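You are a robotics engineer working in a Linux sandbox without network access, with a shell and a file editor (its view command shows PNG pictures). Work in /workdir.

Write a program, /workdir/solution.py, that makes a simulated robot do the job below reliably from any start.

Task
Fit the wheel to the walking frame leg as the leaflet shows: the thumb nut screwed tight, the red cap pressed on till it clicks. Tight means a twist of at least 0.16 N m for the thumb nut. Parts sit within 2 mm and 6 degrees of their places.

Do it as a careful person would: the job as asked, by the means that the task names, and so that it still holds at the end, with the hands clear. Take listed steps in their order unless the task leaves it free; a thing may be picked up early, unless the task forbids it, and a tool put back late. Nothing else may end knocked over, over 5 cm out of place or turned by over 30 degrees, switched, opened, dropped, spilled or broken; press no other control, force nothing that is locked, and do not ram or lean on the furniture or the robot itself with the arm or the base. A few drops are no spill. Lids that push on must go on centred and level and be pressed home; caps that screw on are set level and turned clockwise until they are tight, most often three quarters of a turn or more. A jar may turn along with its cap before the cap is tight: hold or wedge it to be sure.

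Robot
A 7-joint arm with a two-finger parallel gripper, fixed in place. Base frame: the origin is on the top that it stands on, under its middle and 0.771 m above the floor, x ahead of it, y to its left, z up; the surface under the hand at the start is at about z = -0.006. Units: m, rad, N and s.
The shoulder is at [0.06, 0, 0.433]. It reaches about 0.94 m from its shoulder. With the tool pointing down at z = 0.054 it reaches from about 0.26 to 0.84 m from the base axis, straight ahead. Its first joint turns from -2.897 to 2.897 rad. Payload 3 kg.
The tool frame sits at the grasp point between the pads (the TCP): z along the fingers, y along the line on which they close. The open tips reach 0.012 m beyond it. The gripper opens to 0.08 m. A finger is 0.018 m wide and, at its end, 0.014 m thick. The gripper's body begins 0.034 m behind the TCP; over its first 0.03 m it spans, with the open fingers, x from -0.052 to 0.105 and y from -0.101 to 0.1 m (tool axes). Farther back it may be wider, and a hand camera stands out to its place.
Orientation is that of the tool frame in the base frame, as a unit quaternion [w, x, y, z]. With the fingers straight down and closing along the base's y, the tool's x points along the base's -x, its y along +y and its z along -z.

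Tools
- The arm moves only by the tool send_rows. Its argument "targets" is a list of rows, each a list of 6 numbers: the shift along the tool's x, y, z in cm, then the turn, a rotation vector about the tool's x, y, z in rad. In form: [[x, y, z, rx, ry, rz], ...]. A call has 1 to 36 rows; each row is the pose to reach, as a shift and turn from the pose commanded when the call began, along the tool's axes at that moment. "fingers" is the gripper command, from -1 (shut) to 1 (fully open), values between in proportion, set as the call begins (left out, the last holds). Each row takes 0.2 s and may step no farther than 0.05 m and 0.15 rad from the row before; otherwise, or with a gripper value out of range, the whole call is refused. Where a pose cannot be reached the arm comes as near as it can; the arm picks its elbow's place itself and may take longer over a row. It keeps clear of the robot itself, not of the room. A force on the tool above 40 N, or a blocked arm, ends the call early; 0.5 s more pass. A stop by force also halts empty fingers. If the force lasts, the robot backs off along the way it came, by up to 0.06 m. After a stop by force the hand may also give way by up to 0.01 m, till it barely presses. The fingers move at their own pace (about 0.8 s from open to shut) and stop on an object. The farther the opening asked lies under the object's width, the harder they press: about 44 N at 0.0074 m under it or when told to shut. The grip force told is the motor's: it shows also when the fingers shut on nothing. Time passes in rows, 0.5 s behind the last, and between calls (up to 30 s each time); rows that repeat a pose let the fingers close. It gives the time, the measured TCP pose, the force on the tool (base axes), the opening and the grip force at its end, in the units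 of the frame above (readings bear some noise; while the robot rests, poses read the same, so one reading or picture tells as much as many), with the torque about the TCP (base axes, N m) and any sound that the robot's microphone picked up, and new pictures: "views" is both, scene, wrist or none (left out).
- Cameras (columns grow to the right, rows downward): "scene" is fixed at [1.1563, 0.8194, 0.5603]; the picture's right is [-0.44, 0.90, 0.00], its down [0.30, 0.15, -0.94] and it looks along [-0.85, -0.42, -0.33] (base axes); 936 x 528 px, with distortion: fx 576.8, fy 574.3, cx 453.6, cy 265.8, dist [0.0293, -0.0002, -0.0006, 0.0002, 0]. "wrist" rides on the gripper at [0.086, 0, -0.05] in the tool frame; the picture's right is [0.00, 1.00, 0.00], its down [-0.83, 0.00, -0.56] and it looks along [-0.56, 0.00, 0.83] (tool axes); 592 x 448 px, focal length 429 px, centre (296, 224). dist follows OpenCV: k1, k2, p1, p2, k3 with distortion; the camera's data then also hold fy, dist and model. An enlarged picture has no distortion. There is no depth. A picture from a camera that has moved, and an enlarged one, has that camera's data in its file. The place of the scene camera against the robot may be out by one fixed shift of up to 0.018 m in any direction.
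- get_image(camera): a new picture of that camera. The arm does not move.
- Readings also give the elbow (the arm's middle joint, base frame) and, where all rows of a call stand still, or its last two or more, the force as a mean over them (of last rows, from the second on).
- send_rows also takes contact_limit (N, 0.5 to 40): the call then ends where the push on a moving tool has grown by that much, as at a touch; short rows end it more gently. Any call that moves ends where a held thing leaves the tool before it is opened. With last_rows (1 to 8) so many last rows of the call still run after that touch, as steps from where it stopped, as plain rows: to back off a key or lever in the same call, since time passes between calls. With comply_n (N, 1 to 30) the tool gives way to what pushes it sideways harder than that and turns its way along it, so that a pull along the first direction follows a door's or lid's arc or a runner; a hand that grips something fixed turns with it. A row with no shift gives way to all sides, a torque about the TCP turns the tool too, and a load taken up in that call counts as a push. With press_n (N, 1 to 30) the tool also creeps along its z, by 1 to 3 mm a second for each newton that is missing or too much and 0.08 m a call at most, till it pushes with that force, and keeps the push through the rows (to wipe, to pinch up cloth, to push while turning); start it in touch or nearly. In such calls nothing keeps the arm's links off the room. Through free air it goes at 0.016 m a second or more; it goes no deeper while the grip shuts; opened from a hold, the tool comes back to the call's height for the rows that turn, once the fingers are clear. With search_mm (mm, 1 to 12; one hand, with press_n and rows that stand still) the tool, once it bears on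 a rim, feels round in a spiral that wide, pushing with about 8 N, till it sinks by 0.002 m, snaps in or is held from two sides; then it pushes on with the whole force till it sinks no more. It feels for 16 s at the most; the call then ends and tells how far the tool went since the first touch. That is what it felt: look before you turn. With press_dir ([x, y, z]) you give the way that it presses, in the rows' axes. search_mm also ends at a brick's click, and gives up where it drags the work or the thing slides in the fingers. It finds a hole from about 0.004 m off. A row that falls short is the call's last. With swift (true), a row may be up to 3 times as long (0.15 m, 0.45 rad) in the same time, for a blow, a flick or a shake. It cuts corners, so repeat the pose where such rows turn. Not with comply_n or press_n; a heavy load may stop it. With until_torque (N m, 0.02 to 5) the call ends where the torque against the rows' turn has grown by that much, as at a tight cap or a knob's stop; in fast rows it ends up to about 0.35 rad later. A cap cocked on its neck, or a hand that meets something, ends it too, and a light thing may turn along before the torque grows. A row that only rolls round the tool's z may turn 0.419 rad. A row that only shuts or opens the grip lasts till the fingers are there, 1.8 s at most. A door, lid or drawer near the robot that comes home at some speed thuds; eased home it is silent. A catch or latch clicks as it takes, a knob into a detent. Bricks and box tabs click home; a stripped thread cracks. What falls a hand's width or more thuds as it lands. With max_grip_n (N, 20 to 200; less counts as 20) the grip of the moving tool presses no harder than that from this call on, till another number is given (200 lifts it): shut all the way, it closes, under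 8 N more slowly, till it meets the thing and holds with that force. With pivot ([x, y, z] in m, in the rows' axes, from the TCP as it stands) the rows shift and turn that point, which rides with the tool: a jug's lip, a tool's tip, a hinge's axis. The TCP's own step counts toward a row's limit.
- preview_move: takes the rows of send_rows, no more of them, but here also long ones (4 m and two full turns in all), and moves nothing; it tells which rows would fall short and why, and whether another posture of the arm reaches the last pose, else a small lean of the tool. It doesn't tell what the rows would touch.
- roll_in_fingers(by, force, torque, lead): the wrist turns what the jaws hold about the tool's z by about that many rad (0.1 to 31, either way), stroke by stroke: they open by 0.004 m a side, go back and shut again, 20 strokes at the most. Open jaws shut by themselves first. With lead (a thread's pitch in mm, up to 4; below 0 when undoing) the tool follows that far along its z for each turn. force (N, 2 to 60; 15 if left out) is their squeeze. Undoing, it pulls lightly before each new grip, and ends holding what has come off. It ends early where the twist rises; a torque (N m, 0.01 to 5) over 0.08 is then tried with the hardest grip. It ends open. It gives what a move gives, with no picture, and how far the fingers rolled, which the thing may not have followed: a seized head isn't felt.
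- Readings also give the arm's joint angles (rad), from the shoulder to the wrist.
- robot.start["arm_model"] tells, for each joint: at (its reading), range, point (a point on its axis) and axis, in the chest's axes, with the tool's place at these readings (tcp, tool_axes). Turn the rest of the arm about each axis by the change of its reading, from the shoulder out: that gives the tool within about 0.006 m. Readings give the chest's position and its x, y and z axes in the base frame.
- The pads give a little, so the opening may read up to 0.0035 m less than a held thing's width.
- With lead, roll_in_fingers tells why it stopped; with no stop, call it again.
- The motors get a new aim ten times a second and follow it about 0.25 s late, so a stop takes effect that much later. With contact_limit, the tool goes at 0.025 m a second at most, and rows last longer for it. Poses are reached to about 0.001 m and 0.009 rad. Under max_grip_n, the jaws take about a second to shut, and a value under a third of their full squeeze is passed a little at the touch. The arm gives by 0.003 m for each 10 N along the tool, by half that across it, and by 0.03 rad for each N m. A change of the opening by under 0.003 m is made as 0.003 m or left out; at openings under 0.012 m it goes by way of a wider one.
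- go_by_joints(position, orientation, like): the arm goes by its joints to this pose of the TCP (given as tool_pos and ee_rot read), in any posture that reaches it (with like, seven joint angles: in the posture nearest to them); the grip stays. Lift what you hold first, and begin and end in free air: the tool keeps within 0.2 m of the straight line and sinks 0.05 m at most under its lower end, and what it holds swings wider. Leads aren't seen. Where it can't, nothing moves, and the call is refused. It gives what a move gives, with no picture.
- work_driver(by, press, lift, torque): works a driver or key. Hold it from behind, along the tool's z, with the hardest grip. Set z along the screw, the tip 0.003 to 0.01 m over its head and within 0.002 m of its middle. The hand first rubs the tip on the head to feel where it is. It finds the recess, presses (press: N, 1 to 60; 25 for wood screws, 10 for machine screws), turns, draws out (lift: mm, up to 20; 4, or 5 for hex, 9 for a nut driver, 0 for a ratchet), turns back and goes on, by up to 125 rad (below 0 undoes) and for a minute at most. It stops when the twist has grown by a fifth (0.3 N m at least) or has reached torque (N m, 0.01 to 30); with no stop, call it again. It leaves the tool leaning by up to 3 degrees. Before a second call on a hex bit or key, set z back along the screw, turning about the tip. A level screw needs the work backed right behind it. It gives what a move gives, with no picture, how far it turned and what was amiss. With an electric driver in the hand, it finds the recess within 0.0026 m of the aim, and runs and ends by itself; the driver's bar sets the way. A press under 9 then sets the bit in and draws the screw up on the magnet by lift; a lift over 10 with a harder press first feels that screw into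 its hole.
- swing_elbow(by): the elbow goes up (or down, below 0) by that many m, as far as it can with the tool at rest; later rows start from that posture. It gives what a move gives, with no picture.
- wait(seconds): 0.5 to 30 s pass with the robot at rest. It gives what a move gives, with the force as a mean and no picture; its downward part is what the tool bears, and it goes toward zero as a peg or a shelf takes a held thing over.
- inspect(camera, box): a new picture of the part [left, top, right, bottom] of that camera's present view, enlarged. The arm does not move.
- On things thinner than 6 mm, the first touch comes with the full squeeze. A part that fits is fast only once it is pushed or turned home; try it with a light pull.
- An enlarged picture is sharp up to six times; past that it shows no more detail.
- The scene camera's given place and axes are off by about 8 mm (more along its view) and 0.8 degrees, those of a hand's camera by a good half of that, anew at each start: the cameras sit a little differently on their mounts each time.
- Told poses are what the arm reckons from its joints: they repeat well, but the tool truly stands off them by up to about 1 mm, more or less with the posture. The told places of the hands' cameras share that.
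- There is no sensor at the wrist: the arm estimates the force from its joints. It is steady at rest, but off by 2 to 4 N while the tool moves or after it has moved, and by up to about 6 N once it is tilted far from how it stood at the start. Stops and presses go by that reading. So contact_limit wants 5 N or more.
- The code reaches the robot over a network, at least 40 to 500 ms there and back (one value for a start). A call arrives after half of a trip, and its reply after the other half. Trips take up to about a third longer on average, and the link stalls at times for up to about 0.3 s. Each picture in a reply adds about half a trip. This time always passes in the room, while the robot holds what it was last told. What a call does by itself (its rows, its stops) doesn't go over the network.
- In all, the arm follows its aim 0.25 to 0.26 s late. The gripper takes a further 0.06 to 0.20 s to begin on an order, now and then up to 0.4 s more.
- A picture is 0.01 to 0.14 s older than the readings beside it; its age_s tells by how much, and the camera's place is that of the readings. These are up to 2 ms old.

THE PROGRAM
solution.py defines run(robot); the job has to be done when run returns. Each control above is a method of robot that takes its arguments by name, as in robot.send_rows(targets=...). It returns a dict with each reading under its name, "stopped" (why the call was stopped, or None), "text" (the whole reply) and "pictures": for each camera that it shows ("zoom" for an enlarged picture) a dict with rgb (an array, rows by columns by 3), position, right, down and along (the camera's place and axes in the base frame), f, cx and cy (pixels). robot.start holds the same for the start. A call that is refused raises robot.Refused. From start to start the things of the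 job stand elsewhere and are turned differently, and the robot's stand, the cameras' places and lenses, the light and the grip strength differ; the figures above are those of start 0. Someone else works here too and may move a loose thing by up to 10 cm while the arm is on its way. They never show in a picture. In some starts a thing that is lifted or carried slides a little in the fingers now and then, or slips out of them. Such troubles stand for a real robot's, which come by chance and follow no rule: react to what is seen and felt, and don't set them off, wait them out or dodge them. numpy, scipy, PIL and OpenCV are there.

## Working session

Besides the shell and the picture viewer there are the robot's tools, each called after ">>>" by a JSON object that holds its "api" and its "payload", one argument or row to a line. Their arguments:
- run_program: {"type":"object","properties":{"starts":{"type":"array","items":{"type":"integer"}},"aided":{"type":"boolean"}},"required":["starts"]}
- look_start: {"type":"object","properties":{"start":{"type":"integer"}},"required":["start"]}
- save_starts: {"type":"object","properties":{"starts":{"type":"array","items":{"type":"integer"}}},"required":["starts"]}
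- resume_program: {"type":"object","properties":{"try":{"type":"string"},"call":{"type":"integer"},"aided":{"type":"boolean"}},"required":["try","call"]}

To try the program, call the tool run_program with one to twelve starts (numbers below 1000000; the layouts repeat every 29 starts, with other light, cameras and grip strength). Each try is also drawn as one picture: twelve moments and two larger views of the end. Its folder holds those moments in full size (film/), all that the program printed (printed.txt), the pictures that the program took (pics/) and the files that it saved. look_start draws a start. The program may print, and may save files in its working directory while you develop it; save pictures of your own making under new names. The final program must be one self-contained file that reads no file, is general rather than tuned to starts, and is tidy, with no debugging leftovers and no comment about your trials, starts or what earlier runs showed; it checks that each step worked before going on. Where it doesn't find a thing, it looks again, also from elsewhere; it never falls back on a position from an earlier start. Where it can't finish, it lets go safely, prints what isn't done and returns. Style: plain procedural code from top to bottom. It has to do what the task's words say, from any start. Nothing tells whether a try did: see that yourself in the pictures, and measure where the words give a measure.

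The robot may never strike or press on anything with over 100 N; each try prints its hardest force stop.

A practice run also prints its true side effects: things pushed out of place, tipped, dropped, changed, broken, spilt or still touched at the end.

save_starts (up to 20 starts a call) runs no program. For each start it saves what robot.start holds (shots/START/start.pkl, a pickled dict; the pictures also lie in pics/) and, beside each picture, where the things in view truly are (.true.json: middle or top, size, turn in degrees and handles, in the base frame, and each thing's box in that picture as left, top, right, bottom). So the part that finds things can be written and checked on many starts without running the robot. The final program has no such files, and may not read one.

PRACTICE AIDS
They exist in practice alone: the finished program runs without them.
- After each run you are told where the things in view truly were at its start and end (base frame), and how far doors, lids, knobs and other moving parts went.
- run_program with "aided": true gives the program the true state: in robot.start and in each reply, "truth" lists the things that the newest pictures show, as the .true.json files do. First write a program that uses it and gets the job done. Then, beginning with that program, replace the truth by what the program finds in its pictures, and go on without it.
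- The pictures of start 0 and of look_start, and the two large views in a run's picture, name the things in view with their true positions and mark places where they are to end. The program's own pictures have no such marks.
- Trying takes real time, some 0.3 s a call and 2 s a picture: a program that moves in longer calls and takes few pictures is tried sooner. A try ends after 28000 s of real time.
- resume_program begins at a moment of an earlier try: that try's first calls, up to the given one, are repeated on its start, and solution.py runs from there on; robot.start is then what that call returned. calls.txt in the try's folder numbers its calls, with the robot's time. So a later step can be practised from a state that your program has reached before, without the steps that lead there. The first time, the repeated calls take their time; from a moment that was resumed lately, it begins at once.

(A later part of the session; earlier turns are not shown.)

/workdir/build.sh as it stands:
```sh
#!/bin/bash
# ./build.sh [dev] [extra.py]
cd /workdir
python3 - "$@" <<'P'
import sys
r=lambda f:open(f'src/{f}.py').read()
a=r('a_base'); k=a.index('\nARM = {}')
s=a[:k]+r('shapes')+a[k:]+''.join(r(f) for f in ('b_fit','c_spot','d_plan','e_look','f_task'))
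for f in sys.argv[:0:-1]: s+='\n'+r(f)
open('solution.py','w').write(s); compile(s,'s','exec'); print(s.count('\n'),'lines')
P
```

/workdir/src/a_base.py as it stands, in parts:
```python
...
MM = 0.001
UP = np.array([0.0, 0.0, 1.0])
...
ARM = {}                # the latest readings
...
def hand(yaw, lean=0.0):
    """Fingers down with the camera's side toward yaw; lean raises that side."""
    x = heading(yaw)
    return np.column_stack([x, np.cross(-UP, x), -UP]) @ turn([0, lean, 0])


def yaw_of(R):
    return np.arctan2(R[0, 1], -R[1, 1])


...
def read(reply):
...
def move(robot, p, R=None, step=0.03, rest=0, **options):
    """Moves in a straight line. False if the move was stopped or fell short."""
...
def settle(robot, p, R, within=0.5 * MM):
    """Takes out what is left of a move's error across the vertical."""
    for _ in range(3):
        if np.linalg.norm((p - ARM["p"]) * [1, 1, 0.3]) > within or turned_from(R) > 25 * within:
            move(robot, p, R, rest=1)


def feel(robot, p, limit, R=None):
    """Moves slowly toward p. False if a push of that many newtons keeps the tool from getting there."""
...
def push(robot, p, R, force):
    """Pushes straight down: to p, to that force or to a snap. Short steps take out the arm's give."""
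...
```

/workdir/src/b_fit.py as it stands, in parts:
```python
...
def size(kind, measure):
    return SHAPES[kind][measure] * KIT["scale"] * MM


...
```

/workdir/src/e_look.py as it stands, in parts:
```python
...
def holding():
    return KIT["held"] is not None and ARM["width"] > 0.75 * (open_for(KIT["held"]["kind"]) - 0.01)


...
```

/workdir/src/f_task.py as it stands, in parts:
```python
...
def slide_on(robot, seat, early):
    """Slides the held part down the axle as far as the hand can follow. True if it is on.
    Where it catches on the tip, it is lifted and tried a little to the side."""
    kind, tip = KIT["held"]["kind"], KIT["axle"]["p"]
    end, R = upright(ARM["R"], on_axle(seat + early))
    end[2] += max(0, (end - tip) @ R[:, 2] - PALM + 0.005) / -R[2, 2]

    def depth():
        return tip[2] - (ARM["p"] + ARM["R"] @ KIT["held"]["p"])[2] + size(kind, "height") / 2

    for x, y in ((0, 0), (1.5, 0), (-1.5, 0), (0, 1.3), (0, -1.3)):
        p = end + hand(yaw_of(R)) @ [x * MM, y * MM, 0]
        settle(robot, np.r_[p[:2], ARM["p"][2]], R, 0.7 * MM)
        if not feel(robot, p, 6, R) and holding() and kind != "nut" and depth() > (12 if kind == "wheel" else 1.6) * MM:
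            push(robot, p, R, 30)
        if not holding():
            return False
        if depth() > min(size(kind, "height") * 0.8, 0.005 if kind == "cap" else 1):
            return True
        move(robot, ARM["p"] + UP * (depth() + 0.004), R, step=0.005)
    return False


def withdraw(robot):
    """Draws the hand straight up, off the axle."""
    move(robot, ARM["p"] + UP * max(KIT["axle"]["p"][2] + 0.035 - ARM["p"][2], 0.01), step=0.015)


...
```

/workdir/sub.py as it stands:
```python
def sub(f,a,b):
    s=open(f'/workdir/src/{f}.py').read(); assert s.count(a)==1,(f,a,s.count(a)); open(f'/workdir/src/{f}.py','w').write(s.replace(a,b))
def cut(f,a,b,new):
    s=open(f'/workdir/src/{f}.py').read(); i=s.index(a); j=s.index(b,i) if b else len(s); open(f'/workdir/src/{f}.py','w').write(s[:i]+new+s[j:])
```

```bash
cd /workdir && cat src/dev.py; cat sm.py sh.sh sub.py; ls
```

```text
# ---- development logger
import pickle as _pk, time as _tm, os as _os, traceback as _tb, sys as _sys
np.set_printoptions(precision=4, suppress=True, linewidth=200)
_OUT = open('out.txt', 'w'); _LOG = []; _TAG = ['']; _TRUTH = {}
_NAMES = {'axle spacer':'spacer','ball bearing':'bearing','frame wheel':'wheel','thick washer':'washer','thumb nut':'nut','axle cap':'cap'}
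def say(*a): print(*a, file=_OUT, flush=True)
def _who(k=2, n=4):
    fr = _sys._getframe(k); st = []
    while fr and fr.f_code.co_name != 'run' and len(st) < 12:
        if fr.f_code.co_name not in ('g', '<genexpr>', '<listcomp>'): st.append(fr.f_code.co_name)
        fr = fr.f_back
    return '<'.join(st[:n])
def _true(kind, p):
    T = _TRUTH.get('now') or []
    if kind == 'axle':
        c = []
        for t in T:
            if t['name'] == 'walking frame leg':
                u = heading(np.radians(t['yaw'])); a = np.array(t['centre']) + u * (t['size'][0] / 2 - t['size'][1] / 2); a[2] = t['foot_top_z'][1]; c.append((a, t))
    else:
        c = [(np.array(t['centre']), t) for t in T if _NAMES.get(t['name']) == kind]
    if not c: return ''
    a, t = min(c, key=lambda e: np.linalg.norm(e[0] - p))
    return f"err {np.round((p - a) * 1000, 1).tolist()} truetilt {t['tilt']}"
class Spy:
    def __init__(s, r): s.r = r; s.start = r.start; s.Refused = r.Refused; s.n = 0; s.t0 = _tm.time()
    def __getattr__(s, name):
        def f(**kw):
            s.n += 1
            r = getattr(s.r, name)(**kw)
            who = _who()
            if 'truth' in r and r.get('pictures'): _TRUTH['now'] = r['truth']
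            if 'tool_pos' in r:
                skip = ('clock','tool_pos','ee_rot','contact_force','moment','grip_width','gripper_force','joint angles','elbow','chest','joints allow','mean force')
                extra = [l[:110] for l in r['text'].split('\n') if not l.startswith(skip)]
                o = {k: (round(v, 3) if isinstance(v, float) else v) for k, v in kw.items() if k not in ('targets', 'position', 'orientation', 'like')}
                say(f"  #{s.n} {name[:6]} {who} t={r['clock']} real={_tm.time()-s.t0:.0f}", r['tool_pos'], 'F', r['contact_force'], 'Mz', r['moment'][2], 'q', np.round(r['joint angles'], 2).tolist(), 'w', r['grip_width'], o, ' / '.join(extra))
            for cam, pic in r.get('pictures', {}).items():
                ok, enc = cv2.imencode('.jpg' if _JPG else '.png', pic['rgb'], [cv2.IMWRITE_JPEG_QUALITY, 97, cv2.IMWRITE_JPEG_SAMPLING_FACTOR, cv2.IMWRITE_JPEG_SAMPLING_FACTOR_444] if _JPG else [])
                _LOG.append(dict(n=s.n, tag=_TAG[0] or _who(3), cam=kw.get('camera'), pic={**pic, 'rgb': enc}, p=ARM['p'].copy(), R=ARM['R'].copy(), width=ARM['width'], truth=r.get('truth'), fix=MODEL['fix'].copy(), fits=[]))
                say(f"  #{s.n} picture {len(_LOG)-1} {who}")
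            return r
        return f
_JPG = True
_best_fit = best_fit
def best_fit(view, guesses, window, prior):
    t0 = _tm.process_time()
    fit = _best_fit(view, guesses, window, prior)
    if _LOG: _LOG[-1]['fits'].append(dict(fit=dict(fit), guesses=guesses, window=window, prior=prior, scale=KIT['scale']))
    say(f"FIT pic {len(_LOG)-1} {_who(2, 3)} {fit['kind']} sup {fit['support']:.2f} p {fit['p']} tilt {np.degrees(angle_between(fit['R'][:, 2], UP)):.1f} d {np.round((fit['p'] - prior[0]['p']) * 1000, 1).tolist()} {_true(fit['kind'], fit['p'])} cpu {_tm.process_time()-t0:.1f}")
    return fit
def _show(v):
    if isinstance(v, dict) and 'kind' in v: return f"<{v['kind']} {v['p']}>"
    if isinstance(v, dict) and 'cost' in v: return f"<plan cost {v['cost']:.2f} p {v['p']} yaw {np.degrees(yaw_of(v['R'])):.0f} lean {np.degrees(np.arcsin(v['R'][2, 0])):.0f}>"
    if isinstance(v, tuple): return ' '.join(_show(x) for x in v)
    if isinstance(v, (str, bool, type(None), np.bool_)): return str(v)
    if isinstance(v, (int, float)): return f'{v:.4g}'
    return '.'
def _trace(name):
    f = globals()[name]
    def g(*a, **k):
        say(f">> {name}", *[_show(x) for x in a[1:]])
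        r = f(*a, **k)
        say(f"<< {name} = {_show(r)}")
        if name == 'look_in_hand' and r: say('   held', KIT['held']['p'] * 1000, 'axis', KIT['held']['R'][:, 2])
        if name in ('measure_kit',): say('   fix', MODEL['fix'] * 1000, 'scale', KIT['scale'])
        if name == 'measure_kit':
            _TRUTH['now'] = _TRUTH.get('start')
            for t in KIT['loose'] + [KIT['axle']]: say('   part', t['kind'], t['p'], _true(t['kind'], t['p']))
            say('   mat', KIT['mat_middle'], KIT['mat_half'], KIT['mat_z'])
        return r
    globals()[name] = g
for _n in TRACED if 'TRACED' in globals() else ('survey', 'search', 'find_axle', 'see_all_round', 'calibrate', 'measure_kit', 'height_on_axle', 'look_in_hand', 'lost', 'reach_for', 'pick', 'put_down', 'clear_way_for_wheel', 'hover', 'slide_on', 'put_on_axle', 'press_home', 'carried_twist', 'screw_down', 'drive_home', 'fit_part', 'let_go'):
    if _n in globals(): _trace(_n)
_PLANS = []
_plan_grasp = plan_grasp
def plan_grasp(part, others, avoid=()):
    lite = lambda t: {k: v for k, v in t.items() if k != 'view'}
    r = _plan_grasp(part, others, avoid)
    _PLANS.append(dict(part=lite(part), others=[lite(o) for o in others], avoid=list(avoid), arm=dict(ARM), result=r, pic=len(_LOG), who=_who()))
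    return r
_run = run
def run(robot):
    try:
        _TRUTH['start'] = robot.start.get('truth')
        _run(Spy(robot))
    except BaseException:
        say(_tb.format_exc()); raise
    finally:
        _pk.dump(dict(log=_LOG, plans=_PLANS, model=MODEL, kit={k: v for k, v in KIT.items() if k not in ('loose',)}, truth=robot.start.get('truth')), open('log.pkl', 'wb'))
import sys,glob,re
for f in sorted(glob.glob(f'/workdir/runs/{sys.argv[1]}*/out.txt'),key=lambda s:int(re.search(r'start(\d+)',s)[1])):
    o=[];n='';sup={};stop=0
    for l in open(f):
        l=l.rstrip()
        if l.startswith('  #'):
            n=l.split()[0]
            if 'heard' in l: o.append(n+re.search(r'heard:( \w+)',l)[1].upper())
            if 'left the tool' in l: o.append(n+' LEFT')
            if 'out of reach' in l: o.append(n+' OOR')
            if 'passed its limit' in l: o.append(n+' FSTOP')
            if 'blocked' in l: o.append(n+' BLOCKED')
            if 'stopped' in l and ('<pick' in l.split()[2] and 'feel' in l.split()[2]): o.append('touch')
            if 'move<slide_on' in l: o.append('peck')
        elif l.startswith('FIT'):
            w=l.split(); k=w[3].split('<')[0][:9]+('@'+w[3].split('<')[1][:4] if w[3].startswith('fit_') else '');s=float(w[6]); sup.setdefault(k,[]).append(s)
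            if s<0.56 and 'scan' not in w[3]: o.append(f'low({w[2]} {k} {w[4]} {s})')
        elif l.startswith('>> fit_part'): o.append('| '+l.split()[2][:3]+n)
        elif l.startswith('<< height_on'): v=l.split()[-1]; o.append('h%.1f'%(float(v)*1e3) if v!='None' else 'hNone')
        elif re.match('>> (lost|put_down|press_home|screw_down|stand_up|nudge|calibrate_on)',l): o.append(l.split()[1][:5])
        elif re.match(r'<< \w+ = False',l): o.append(n+l.split()[1]+'=F')
        elif 'Traceback' in l: o.append('CRASH')
    print(re.search(r'start(\d+)',f)[1]+':',' '.join(o))
#!/bin/bash
# ./sh.sh RUN [from-pattern] : trace without calls ;  ./sh.sh RUN -c FROM TO : calls
f=runs/$1/out.txt
if [ "$2" = "-c" ]; then awk -v a=$3 -v b=$4 '/^  #/{n=substr($1,2)+0} n>=a&&n<=b' $f | sed -E 's/real=[0-9]* //; s/send_r //; s/; the commanded pose.*//; s/: the force on the tool changed by as much as was asked/ TOUCH/; s/contact_limit/lim/' | if [ -n "$5" ]; then cat; else sed -E 's/q \[[^]]*\] //'; fi | cut -c1-250
else awk -v p="$2" 'p==""||$0~p{on=1} /^  #/{n=$1} on&&!/^  #/{print n, $0}' $f | grep -vE '^[^ ]* (>> (look_in_hand|height_on_axle|reach_for|hover|slide_on|put_on|drive_home)|<< (look_in_hand = True|press_home|fit_part))' | sed -E 's/ cpu [0-9.]*//; s/<(drive_home|fit_part|put_on_axle|measure_kit)//g' | cut -c1-200; fi
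def sub(f,a,b):
    s=open(f'/workdir/src/{f}.py').read(); assert s.count(a)==1,(f,a,s.count(a)); open(f'/workdir/src/{f}.py','w').write(s.replace(a,b))
def cut(f,a,b,new):
    s=open(f'/workdir/src/{f}.py').read(); i=s.index(a); j=s.index(b,i) if b else len(s); open(f'/workdir/src/{f}.py','w').write(s[:i]+new+s[j:])
build.sh
cal.pkl
ex1.py
ex2.py
ex3.py
ex4.py
ex5.py
ex6.py
kin.py
ld.py
lib0.py
mv.py
off.py
ov.py
pics
rp.py
runs
sh.sh
sheet.py
shots
sm.py
solution.py
src
start0
sub.py
t_cal.py
t_cal2.py
t_cal3.py
t_cal4.py
t_col.py
t_cov.py
t_geo.py
t_hand.py
t_jig.py
t_mat.py
t_plan.py
t_prof.py
t_rims.py
t_spot.py
t_tmp.py
t_tomo.py
tab.py
```

```bash
cd /workdir && ls runs | tail -20; sed -i 's/calibrate_on/see_all_round/' sm.py; ./sh.sh $(ls runs | grep '^015.*start12') | grep -n "" | sed -n 25,90p
```

```text
013_start0
013_start1
013_start3
013_start4
014_start10
014_start11
014_start15
014_start5
014_start6
014_start7
014_start8
014_start9
015_start12
015_start13
015_start14
015_start15
015_start16
015_start2
015_start6
015_start9
25:#50 << calibrate_on = False
26:#50    fix [0. 0. 0. 0. 0. 0.] scale 1.0
27:#50 >> calibrate_on <cap [0.233  0.5486 0.0153]>
28:#57 FIT pic 19 fit_lying<calibrate_on cap sup 0.88 p [0.2405 0.5521 0.0062] tilt 0.6 d [7.5, 3.5, -9.2] err [7.5, -1.9, 4.2] truetilt 0
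29:#63 FIT pic 20 fit_lying<calibrate_on cap sup 0.86 p [0.2396 0.5506 0.0076] tilt 0.7 d [-0.9, -1.5, 1.4] err [6.6, -3.4, 5.6] truetilt 0
30:#69 FIT pic 21 fit_lying<calibrate_on cap sup 0.88 p [0.2289 0.55   0.0101] tilt 8.9 d [-10.7, -0.6, 2.5] err [-4.1, -4.0, 8.1] truetilt 0
31:#76 FIT pic 22 fit_lying<calibrate_on cap sup 0.88 p [0.23   0.5463 0.0028] tilt 1.1 d [1.1, -3.7, -7.3] err [-3.0, -7.7, 0.8] truetilt 0
32:#83 FIT pic 23 fit_lying<calibrate_on cap sup 0.84 p [0.2235 0.5535 0.0072] tilt 1.1 d [-6.5, 7.2, 4.4] err [-9.5, -0.5, 5.2] truetilt 0
33:#89 FIT pic 24 fit_lying<calibrate_on cap sup 0.85 p [0.2256 0.5573 0.0088] tilt 0.5 d [2.1, 3.8, 1.6] err [-7.4, 3.3, 6.8] truetilt 0
34:#89 << calibrate_on = False
35:#89    fix [0. 0. 0. 0. 0. 0.] scale 1.0
36:#89 >> calibrate_on <spacer [0.1137 0.4716 0.0083]>
37:#95 FIT pic 25 fit_lying<calibrate_on spacer sup 0.80 p [ 0.1184  0.4711 -0.0007] tilt 0.4 d [4.7, -0.5, -9.0] err [7.4, -3.9, 3.3] truetilt 0
38:#100 FIT pic 26 fit_lying<calibrate_on spacer sup 0.79 p [0.1185 0.4727 0.0024] tilt 0.4 d [0.1, 1.6, 3.1] err [7.5, -2.3, 6.4] truetilt 0
39:#107 FIT pic 27 fit_lying<calibrate_on spacer sup 0.77 p [0.1135 0.4678 0.0023] tilt 0.7 d [-5.0, -4.9, -0.0] err [2.5, -7.2, 6.3] truetilt 0
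40:#112 FIT pic 28 fit_lying<calibrate_on spacer sup 0.84 p [ 0.11    0.4667 -0.0025] tilt 0.8 d [-3.5, -1.1, -4.9] err [-1.0, -8.3, 1.5] truetilt 0
41:#119 FIT pic 29 fit_lying<calibrate_on spacer sup 0.82 p [0.1016 0.4761 0.002 ] tilt 0.8 d [-8.4, 9.3, 4.5] err [-9.4, 1.1, 6.0] truetilt 0
42:#124 FIT pic 30 fit_lying<calibrate_on spacer sup 0.71 p [0.1046 0.4796 0.0033] tilt 0.8 d [3.0, 3.5, 1.3] err [-6.4, 4.6, 7.3] truetilt 0
43:#124 << calibrate_on = True
44:#124    fix [  4.1107   4.607    2.2499  -9.0779 -22.1439  -1.6488] scale 1.0338029756165157
45:#124 << measure_kit = None
46:#124    fix [  4.1107   4.607    2.2499  -9.0779 -22.1439  -1.6488] scale 1.0338029756165157
47:#124    part washer [0.3781 0.4712 0.0088] err [8.1, 1.2, 4.8] truetilt 0
48:#124    part nut [0.3364 0.4949 0.0036] err [8.4, 1.9, 1.6] truetilt 0
49:#124    part cap [ 0.2402  0.557  -0.0009] err [7.2, 3.0, -2.9] truetilt 0
50:#124    part bearing [ 0.2445  0.2373 -0.0027] err [7.5, -0.7, -0.7] truetilt 0
51:#124    part spacer [ 0.1172  0.4771 -0.0106] err [6.2, 2.1, -6.6] truetilt 0
52:#124    part bearing [ 0.1782  0.203  -0.0026] err [8.2, -1.0, -0.6] truetilt 0
53:#124    part wheel [0.406  0.6031 0.0129] err [6.0, 1.1, 0.9] truetilt 0
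54:#124    part axle [0.2285 0.4532 0.1053] err [-0.5, 1.4, 0.3] truetilt 0
55:#124    mat [0.2656 0.4328 0.    ] [0.3246 0.1097] -0.006309014843624769
56:#126 FIT pic 31 fit_axle<look_at_axle<height_on_axle axle sup 0.74 p [0.2289 0.4534 0.1054] tilt 0.7 d [0.3, 0.2, 0.1] err [-0.2, 1.6, 0.4] truetilt 0
57:#127 FIT pic 32 height_on_axle spacer sup 0.11 p [0.2292 0.4539 0.0423] tilt 0.4 d [0.3, 0.5, -25.1] err [118.2, -21.1, 46.3] truetilt 0
58:#129 FIT pic 33 fit_axle<look_at_axle<height_on_axle axle sup 0.71 p [0.228  0.4532 0.1054] tilt 0.1 d [-0.8, -0.2, 0.0] err [-1.0, 1.4, 0.4] truetilt 0
59:#130 FIT pic 34 height_on_axle spacer sup 0.17 p [0.2286 0.4522 0.0517] tilt 1.3 d [0.5, -1.0, -15.7] err [117.6, -22.8, 55.7] truetilt 0
60:#132 FIT pic 35 fit_axle<look_at_axle<height_on_axle axle sup 0.74 p [0.2293 0.4528 0.1054] tilt 0.4 d [1.2, -0.4, 0.1] err [0.2, 1.0, 0.4] truetilt 0
61:#133 FIT pic 36 height_on_axle spacer sup 0.26 p [0.2297 0.4525 0.0762] tilt 1.1 d [0.4, -0.3, 8.8] err [118.7, -22.5, 80.2] truetilt 0
62:#133 << height_on_axle = None
63:#133 PROBE absent None
64:#133 >> fit_part spacer -73.4 3
65:#133 >> pick <spacer [ 0.1172  0.4771 -0.0106]> .
66:#138 FIT pic 37 fit_lying<reach_for<pick spacer sup 0.82 p [ 0.1104  0.4749 -0.0021] tilt 0.9 d [-6.9, -2.2, 8.5] err [-0.6, -0.1, 1.9] truetilt 0
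67:#140 FIT pic 38 fit_lying<reach_for<pick spacer sup 0.81 p [ 0.1107  0.4753 -0.0018] tilt 0.9 d [0.4, 0.4, 0.3] err [-0.3, 0.3, 2.2] truetilt 0
68:#140 << reach_for = <spacer [ 0.1107  0.4753 -0.0018]> <plan cost 1.11 p [0.1107 0.4752 0.0057] yaw -33 lean -0>
69:#145 FIT pic 39 look_in_hand<pick spacer sup 0.79 p [0.1109 0.4728 0.0486] tilt 1.0 d [0.5, -0.8, 0.5] err [-0.1, -1.2, 2.6] truetilt 0
70:#145    held [0.6979 0.85   6.7077] axis [ 0.0087 -0.0006 -1.    ]
71:#145 << pick = True
72:#147 FIT pic 40 fit_axle<look_at_axle<hover axle sup 0.70 p [0.2282 0.4526 0.1054] tilt 0.2 d [-1.0, -0.2, 0.1] err [-0.8, 0.7, 0.4] truetilt 0
73:#149 FIT pic 41 look_in_hand<hover spacer sup 0.83 p [0.2279 0.4521 0.1158] tilt 0.4 d [-0.1, -0.4, -0.2] err [-0.1, -0.9, 2.8] truetilt 0
74:#149    held [0.8031 1.21   6.8923] axis [ 0.013   0.0015 -0.9999]
75:#152 << hover = True
76:#154 << slide_on = True
77:#156 << put_on_axle = True
78:#158 FIT pic 42 fit_axle<look_at_axle<height_on_axle axle sup 0.71 p [0.2284 0.453  0.1054] tilt 0.3 d [0.1, 0.4, 0.1] err [-0.7, 1.1, 0.4] truetilt 0
79:#159 FIT pic 43 height_on_axle spacer sup 0.61 p [0.229  0.454  0.0294] tilt 1.1 d [0.6, 1.0, -38.0] err [0.0, 2.0, -0.6] truetilt 0
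80:#159 << height_on_axle = -1.775e-05
81:#159 << drive_home = True
82:#159 >> fit_part bearing -63.7 3
83:#159 >> pick <bearing [ 0.2445  0.2373 -0.0027]> .
84:#164 FIT pic 44 fit_lying<reach_for<pick bearing sup 0.83 p [0.2347 0.2406 0.0005] tilt 0.8 d [-9.7, 3.3, 3.2] err [-2.3, 2.6, 2.5] truetilt 0
85:#166 FIT pic 45 fit_lying<reach_for<pick bearing sup 0.83 p [0.2347 0.2406 0.0004] tilt 0.8 d [0.0, 0.0, -0.2] err [-2.3, 2.6, 2.4] truetilt 0
86:#166 << reach_for = <bearing [0.2347 0.2406 0.0004]> <plan cost 0.11 p [0.2346 0.2407 0.0093] yaw 168 lean -1>
87:#171 FIT pic 46 look_in_hand<pick bearing sup 0.88 p [0.2341 0.242  0.0488] tilt 1.1 d [-0.2, 1.9, 0.1] err [-2.9, 3.0, 1.8] truetilt 0
88:#171    held [0.4591 1.1378 9.2022] axis [ 0.0041  0.0021 -1.    ]
89:#171 << pick = True
90:#174 FIT pic 47 fit_axle<look_at_axle<hover axle sup 0.73 p [0.2286 0.4538 0.1054] tilt 0.1 d [0.2, 0.8, 0.1] err [-0.5, 2.0, 0.4] truetilt 0
```

```bash
cd /workdir && ./sh.sh 015_start12 -c 174 215 | cut -c1-190
```

```text
  #174 picture 47 close_picture<look_at_axle<hover<put_on_axle
FIT pic 47 fit_axle<look_at_axle<hover axle sup 0.73 p [0.2286 0.4538 0.1054] tilt 0.1 d [0.2, 0.8, 0.1] err [-0.5, 2.0, 0.4] truetilt 0 cpu 0.0
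  #175 move<hover<put_on_axle<fit_part t=218.4 [0.2289, 0.4522, 0.1234] F [1.5, 1.1, 0.1] Mz 0.07 w 0.0237 {} 
>> look_in_hand
  #176 picture 48 close_picture<look_in_hand<hover<put_on_axle
FIT pic 48 look_in_hand<hover<put_on_axle bearing sup 0.87 p [0.2286 0.4534 0.1146] tilt 0.4 d [-0.0, -0.1, 0.4] err [-2.4, 2.4, 2.6] truetilt 2 cpu 0.1
<< look_in_hand = True
   held [0.486 1.033 8.823] axis [ 0.0024  0.0003 -1.    ]
<< hover = True
>> slide_on -63.7 3
  #177 move<feel<slide_on<put_on_axle t=219.8 [0.229, 0.4518, 0.1202] F [1.1, 0.7, 1.7] Mz 0.12 w 0.0237 {'lim': 6} stopped in row 2 TOUCH
  #178 move<feel<slide_on<put_on_axle t=220.8 [0.2289, 0.452, 0.1199] F [1.3, 0.8, 0.6] Mz 0.0 w 0.024 {'lim': 6} stopped in row 2 TOUCH
  #179 move<slide_on<put_on_axle<fit_part t=221.6 [0.2286, 0.4523, 0.1218] F [1.6, 0.4, 0.3] Mz -0.11 w 0.0237 {} 
  #180 move<settle<slide_on<put_on_axle t=222.7 [0.2276, 0.4528, 0.1226] F [1.9, 1.3, 0.4] Mz -0.1 w 0.0237 {} 
  #181 move<feel<slide_on<put_on_axle t=223.9 [0.2277, 0.4525, 0.1182] F [1.4, 0.1, 0.4] Mz -0.1 w 0.0237 {'lim': 6} stopped in row 3 TOUCH
  #182 move<feel<slide_on<put_on_axle t=225.1 [0.2276, 0.4527, 0.1177] F [1.4, 0.4, -0.6] Mz -0.03 w 0.0237 {'lim': 6} stopped in row 2 TOUCH
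  #183 move<slide_on<put_on_axle<fit_part t=225.9 [0.2271, 0.4523, 0.1214] F [0.8, -0.9, -2.9] Mz -0.15 w 0.0237 {} 
  #184 move<settle<slide_on<put_on_axle t=226.9 [0.2305, 0.4519, 0.1214] F [-0.8, -1.0, -1.4] Mz -0.07 w 0.0237 {} 
  #185 move<feel<slide_on<put_on_axle t=228.1 [0.23, 0.452, 0.118] F [-0.7, -1.4, 0.4] Mz -0.12 w 0.0237 {'lim': 6} stopped in row 3 TOUCH
  #186 move<feel<slide_on<put_on_axle t=229.2 [0.2296, 0.4524, 0.1176] F [-0.8, -1.5, -0.5] Mz -0.21 w 0.0237 {'lim': 6} stopped in row 2 TOUCH
  #187 move<slide_on<put_on_axle<fit_part t=230.0 [0.2299, 0.4523, 0.1206] F [-1.2, -2.4, -3.8] Mz -0.21 w 0.0237 {} 
  #188 move<settle<slide_on<put_on_axle t=231.0 [0.2298, 0.4535, 0.121] F [-0.9, -2.5, -3.1] Mz -0.17 w 0.0237 {} 
  #189 move<settle<slide_on<put_on_axle t=232.0 [0.2291, 0.4539, 0.121] F [-1.0, -2.3, -1.5] Mz -0.16 w 0.0237 {} 
  #190 move<feel<slide_on<put_on_axle t=233.2 [0.229, 0.4544, 0.1175] F [-2.5, -2.3, 1.0] Mz -0.02 w 0.0237 {'lim': 6} stopped in row 3 TOUCH
  #191 move<feel<slide_on<put_on_axle t=234.2 [0.2289, 0.4544, 0.1173] F [-2.1, -2.6, 1.1] Mz -0.03 w 0.0237 {'lim': 6} stopped in row 2 TOUCH
  #192 move<slide_on<put_on_axle<fit_part t=235.1 [0.2285, 0.455, 0.1209] F [-1.7, -1.6, -1.2] Mz -0.17 w 0.0237 {} 
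  #193 move<settle<slide_on<put_on_axle t=236.1 [0.2291, 0.4512, 0.1214] F [-1.5, -0.8, -1.5] Mz -0.11 w 0.0237 {} 
  #194 move<feel<slide_on<put_on_axle t=237.3 [0.2294, 0.4522, 0.1175] F [-0.3, -0.5, 1.1] Mz 0.05 w 0.0237 {'lim': 6} stopped in row 3 TOUCH
  #195 move<feel<slide_on<put_on_axle t=238.4 [0.2289, 0.4521, 0.1172] F [0.3, 0.0, 2.0] Mz -0.05 w 0.0237 {'lim': 6} stopped in row 2 TOUCH
  #196 move<slide_on<put_on_axle<fit_part t=239.3 [0.2287, 0.4511, 0.1208] F [-0.6, -2.4, -2.4] Mz -0.03 w 0.0237 {} 
<< slide_on = False
>> hover .
  #197 move<travel<look_at_axle<hover t=240.9 [0.2324, 0.4547, 0.171] F [1.6, -0.4, 1.1] Mz -0.22 w 0.0237 {} 
  #198 picture 49 close_picture<look_at_axle<hover<put_on_axle
FIT pic 49 fit_axle<look_at_axle<hover axle sup 0.43 p [0.2283 0.4593 0.1053] tilt 0.2 d [-0.2, 5.5, -0.0] err [-5.7, -0.5, -23.7] truetilt 5 cpu 0.0
  #199 move<travel<look_at_axle<hover t=242.5 [0.2264, 0.4513, 0.178] F [0.9, 0.2, 0.2] Mz -0.2 w 0.0237 {} 
  #200 picture 50 close_picture<look_at_axle<hover<put_on_axle
FIT pic 50 fit_axle<look_at_axle<hover axle sup 0.35 p [0.2182 0.4461 0.1053] tilt 0.1 d [-10.4, -7.7, -0.0] err [-15.9, -13.7, -23.7] truetilt 5 cpu 0.0
  #201 go_by_ sweep<travel<look_at_axle<hover t=244.7 [0.237, 0.4517, 0.1616] F [1.2, 1.6, 0.8] Mz -0.13 w 0.0237 {} 
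  #202 picture 51 close_picture<look_at_axle<hover<put_on_axle
FIT pic 51 fit_axle<look_at_axle<hover axle sup 0.36 p [0.2294 0.4608 0.1053] tilt 0.2 d [0.8, 7.0, -0.0] err [-4.7, 1.0, -23.7] truetilt 5 cpu 0.0
  #203 go_by_ sweep<travel<look_at_axle<hover t=247.9 [0.2296, 0.4567, 0.1695] F [1.1, 0.4, 2.1] Mz -0.07 w 0.0237 {} 
  #204 picture 52 close_picture<look_at_axle<hover<put_on_axle
FIT pic 52 fit_axle<look_at_axle<hover axle sup 0.42 p [0.2314 0.4574 0.1053] tilt 0.7 d [2.9, 3.6, -0.0] err [-2.6, -2.4, -23.7] truetilt 5 cpu 0.0
>> let_go
>> put_down
  #205 move<travel<put_down<let_go t=250.2 [0.2392, 0.3113, 0.0467] F [0.5, -0.8, -0.1] Mz -0.11 w 0.0237 {} 
>> look_in_hand
  #206 picture 53 close_picture<look_in_hand<put_down<let_go
FIT pic 53 look_in_hand<put_down<let_go bearing sup 0.82 p [0.238  0.3105 0.0379] tilt 4.9 d [-0.1, -0.3, -0.0] err [-2.0, -0.5, 2.9] truetilt 6 cpu 0.1
<< look_in_hand = True
   held [0.8022 1.1209 8.8319] axis [-0.0829  0.0099 -0.9965]
  #207 move<feel<put_down<let_go t=253.1 [0.2392, 0.311, 0.01] F [-0.6, 0.1, 0.1] Mz 0.08 w 0.0237 {'lim': 5} 
  #208 move<put_down<let_go t=254.3 [0.2392, 0.3109, 0.0095] F [-0.3, 0.2, 0.4] Mz -0.14 w 0.0237 {'lim': 5} stopped in row 3 TOUCH
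  #209 set_jaws<put_down<let_go t=255.5 [0.239, 0.3108, 0.0095] F [-0.4, 0.3, 0.5] Mz -0.14 w 0.0348 {'fingers': -0.135} 
  #210 move<put_down<let_go t=256.7 [0.2385, 0.3102, 0.054] F [0.0, -0.9, 1.6] Mz -0.21 w 0.0348 {} 
<< put_down = None
  #211 set_jaws<let_go t=257.9 [0.2392, 0.3101, 0.0549] F [0.1, -1.0, 1.8] Mz -0.25 w 0.0447 {'fingers': 0.12} 
  #212 move<let_go t=260.2 [0.2383, 0.3102, 0.2127] F [0.1, -0.2, 1.0] Mz -0.05 w 0.0447 {} 
<< let_go = None
```

```bash
cd /workdir && python3 - <<'P'
exec(open('/workdir/sub.py').read())
cut('f_task','    for x, y in ((0, 0), (1.5, 0)','def withdraw','''    entered = (12 if kind == "wheel" else 1) * MM
    sides = [(0, 0), (1.5, 0), (-1.5, 0), (0, 1.3), (0, -1.3), (0, 0)]
    for count, (x, y) in enumerate(sides, 1):
        p = end + hand(yaw_of(R)) @ [x * MM, y * MM, 0]
        settle(robot, np.r_[p[:2], ARM["p"][2]], R, 0.7 * MM)
        if not feel(robot, p, 6, R) and holding() and kind != "nut" and (depth() > entered or count == len(sides)):
            push(robot, p, R, 30)
        if not holding():
            return False
        if depth() > min(size(kind, "height") * 0.8, 0.005 if kind == "cap" else 1):
            return True
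        entered = min(entered, depth() + 1.2 * MM)
        move(robot, ARM["p"] + UP * (max(depth(), 0) + 0.004), R, step=0.005)
    return False


''')
P
./build.sh dev
```

```text
1452 lines
```

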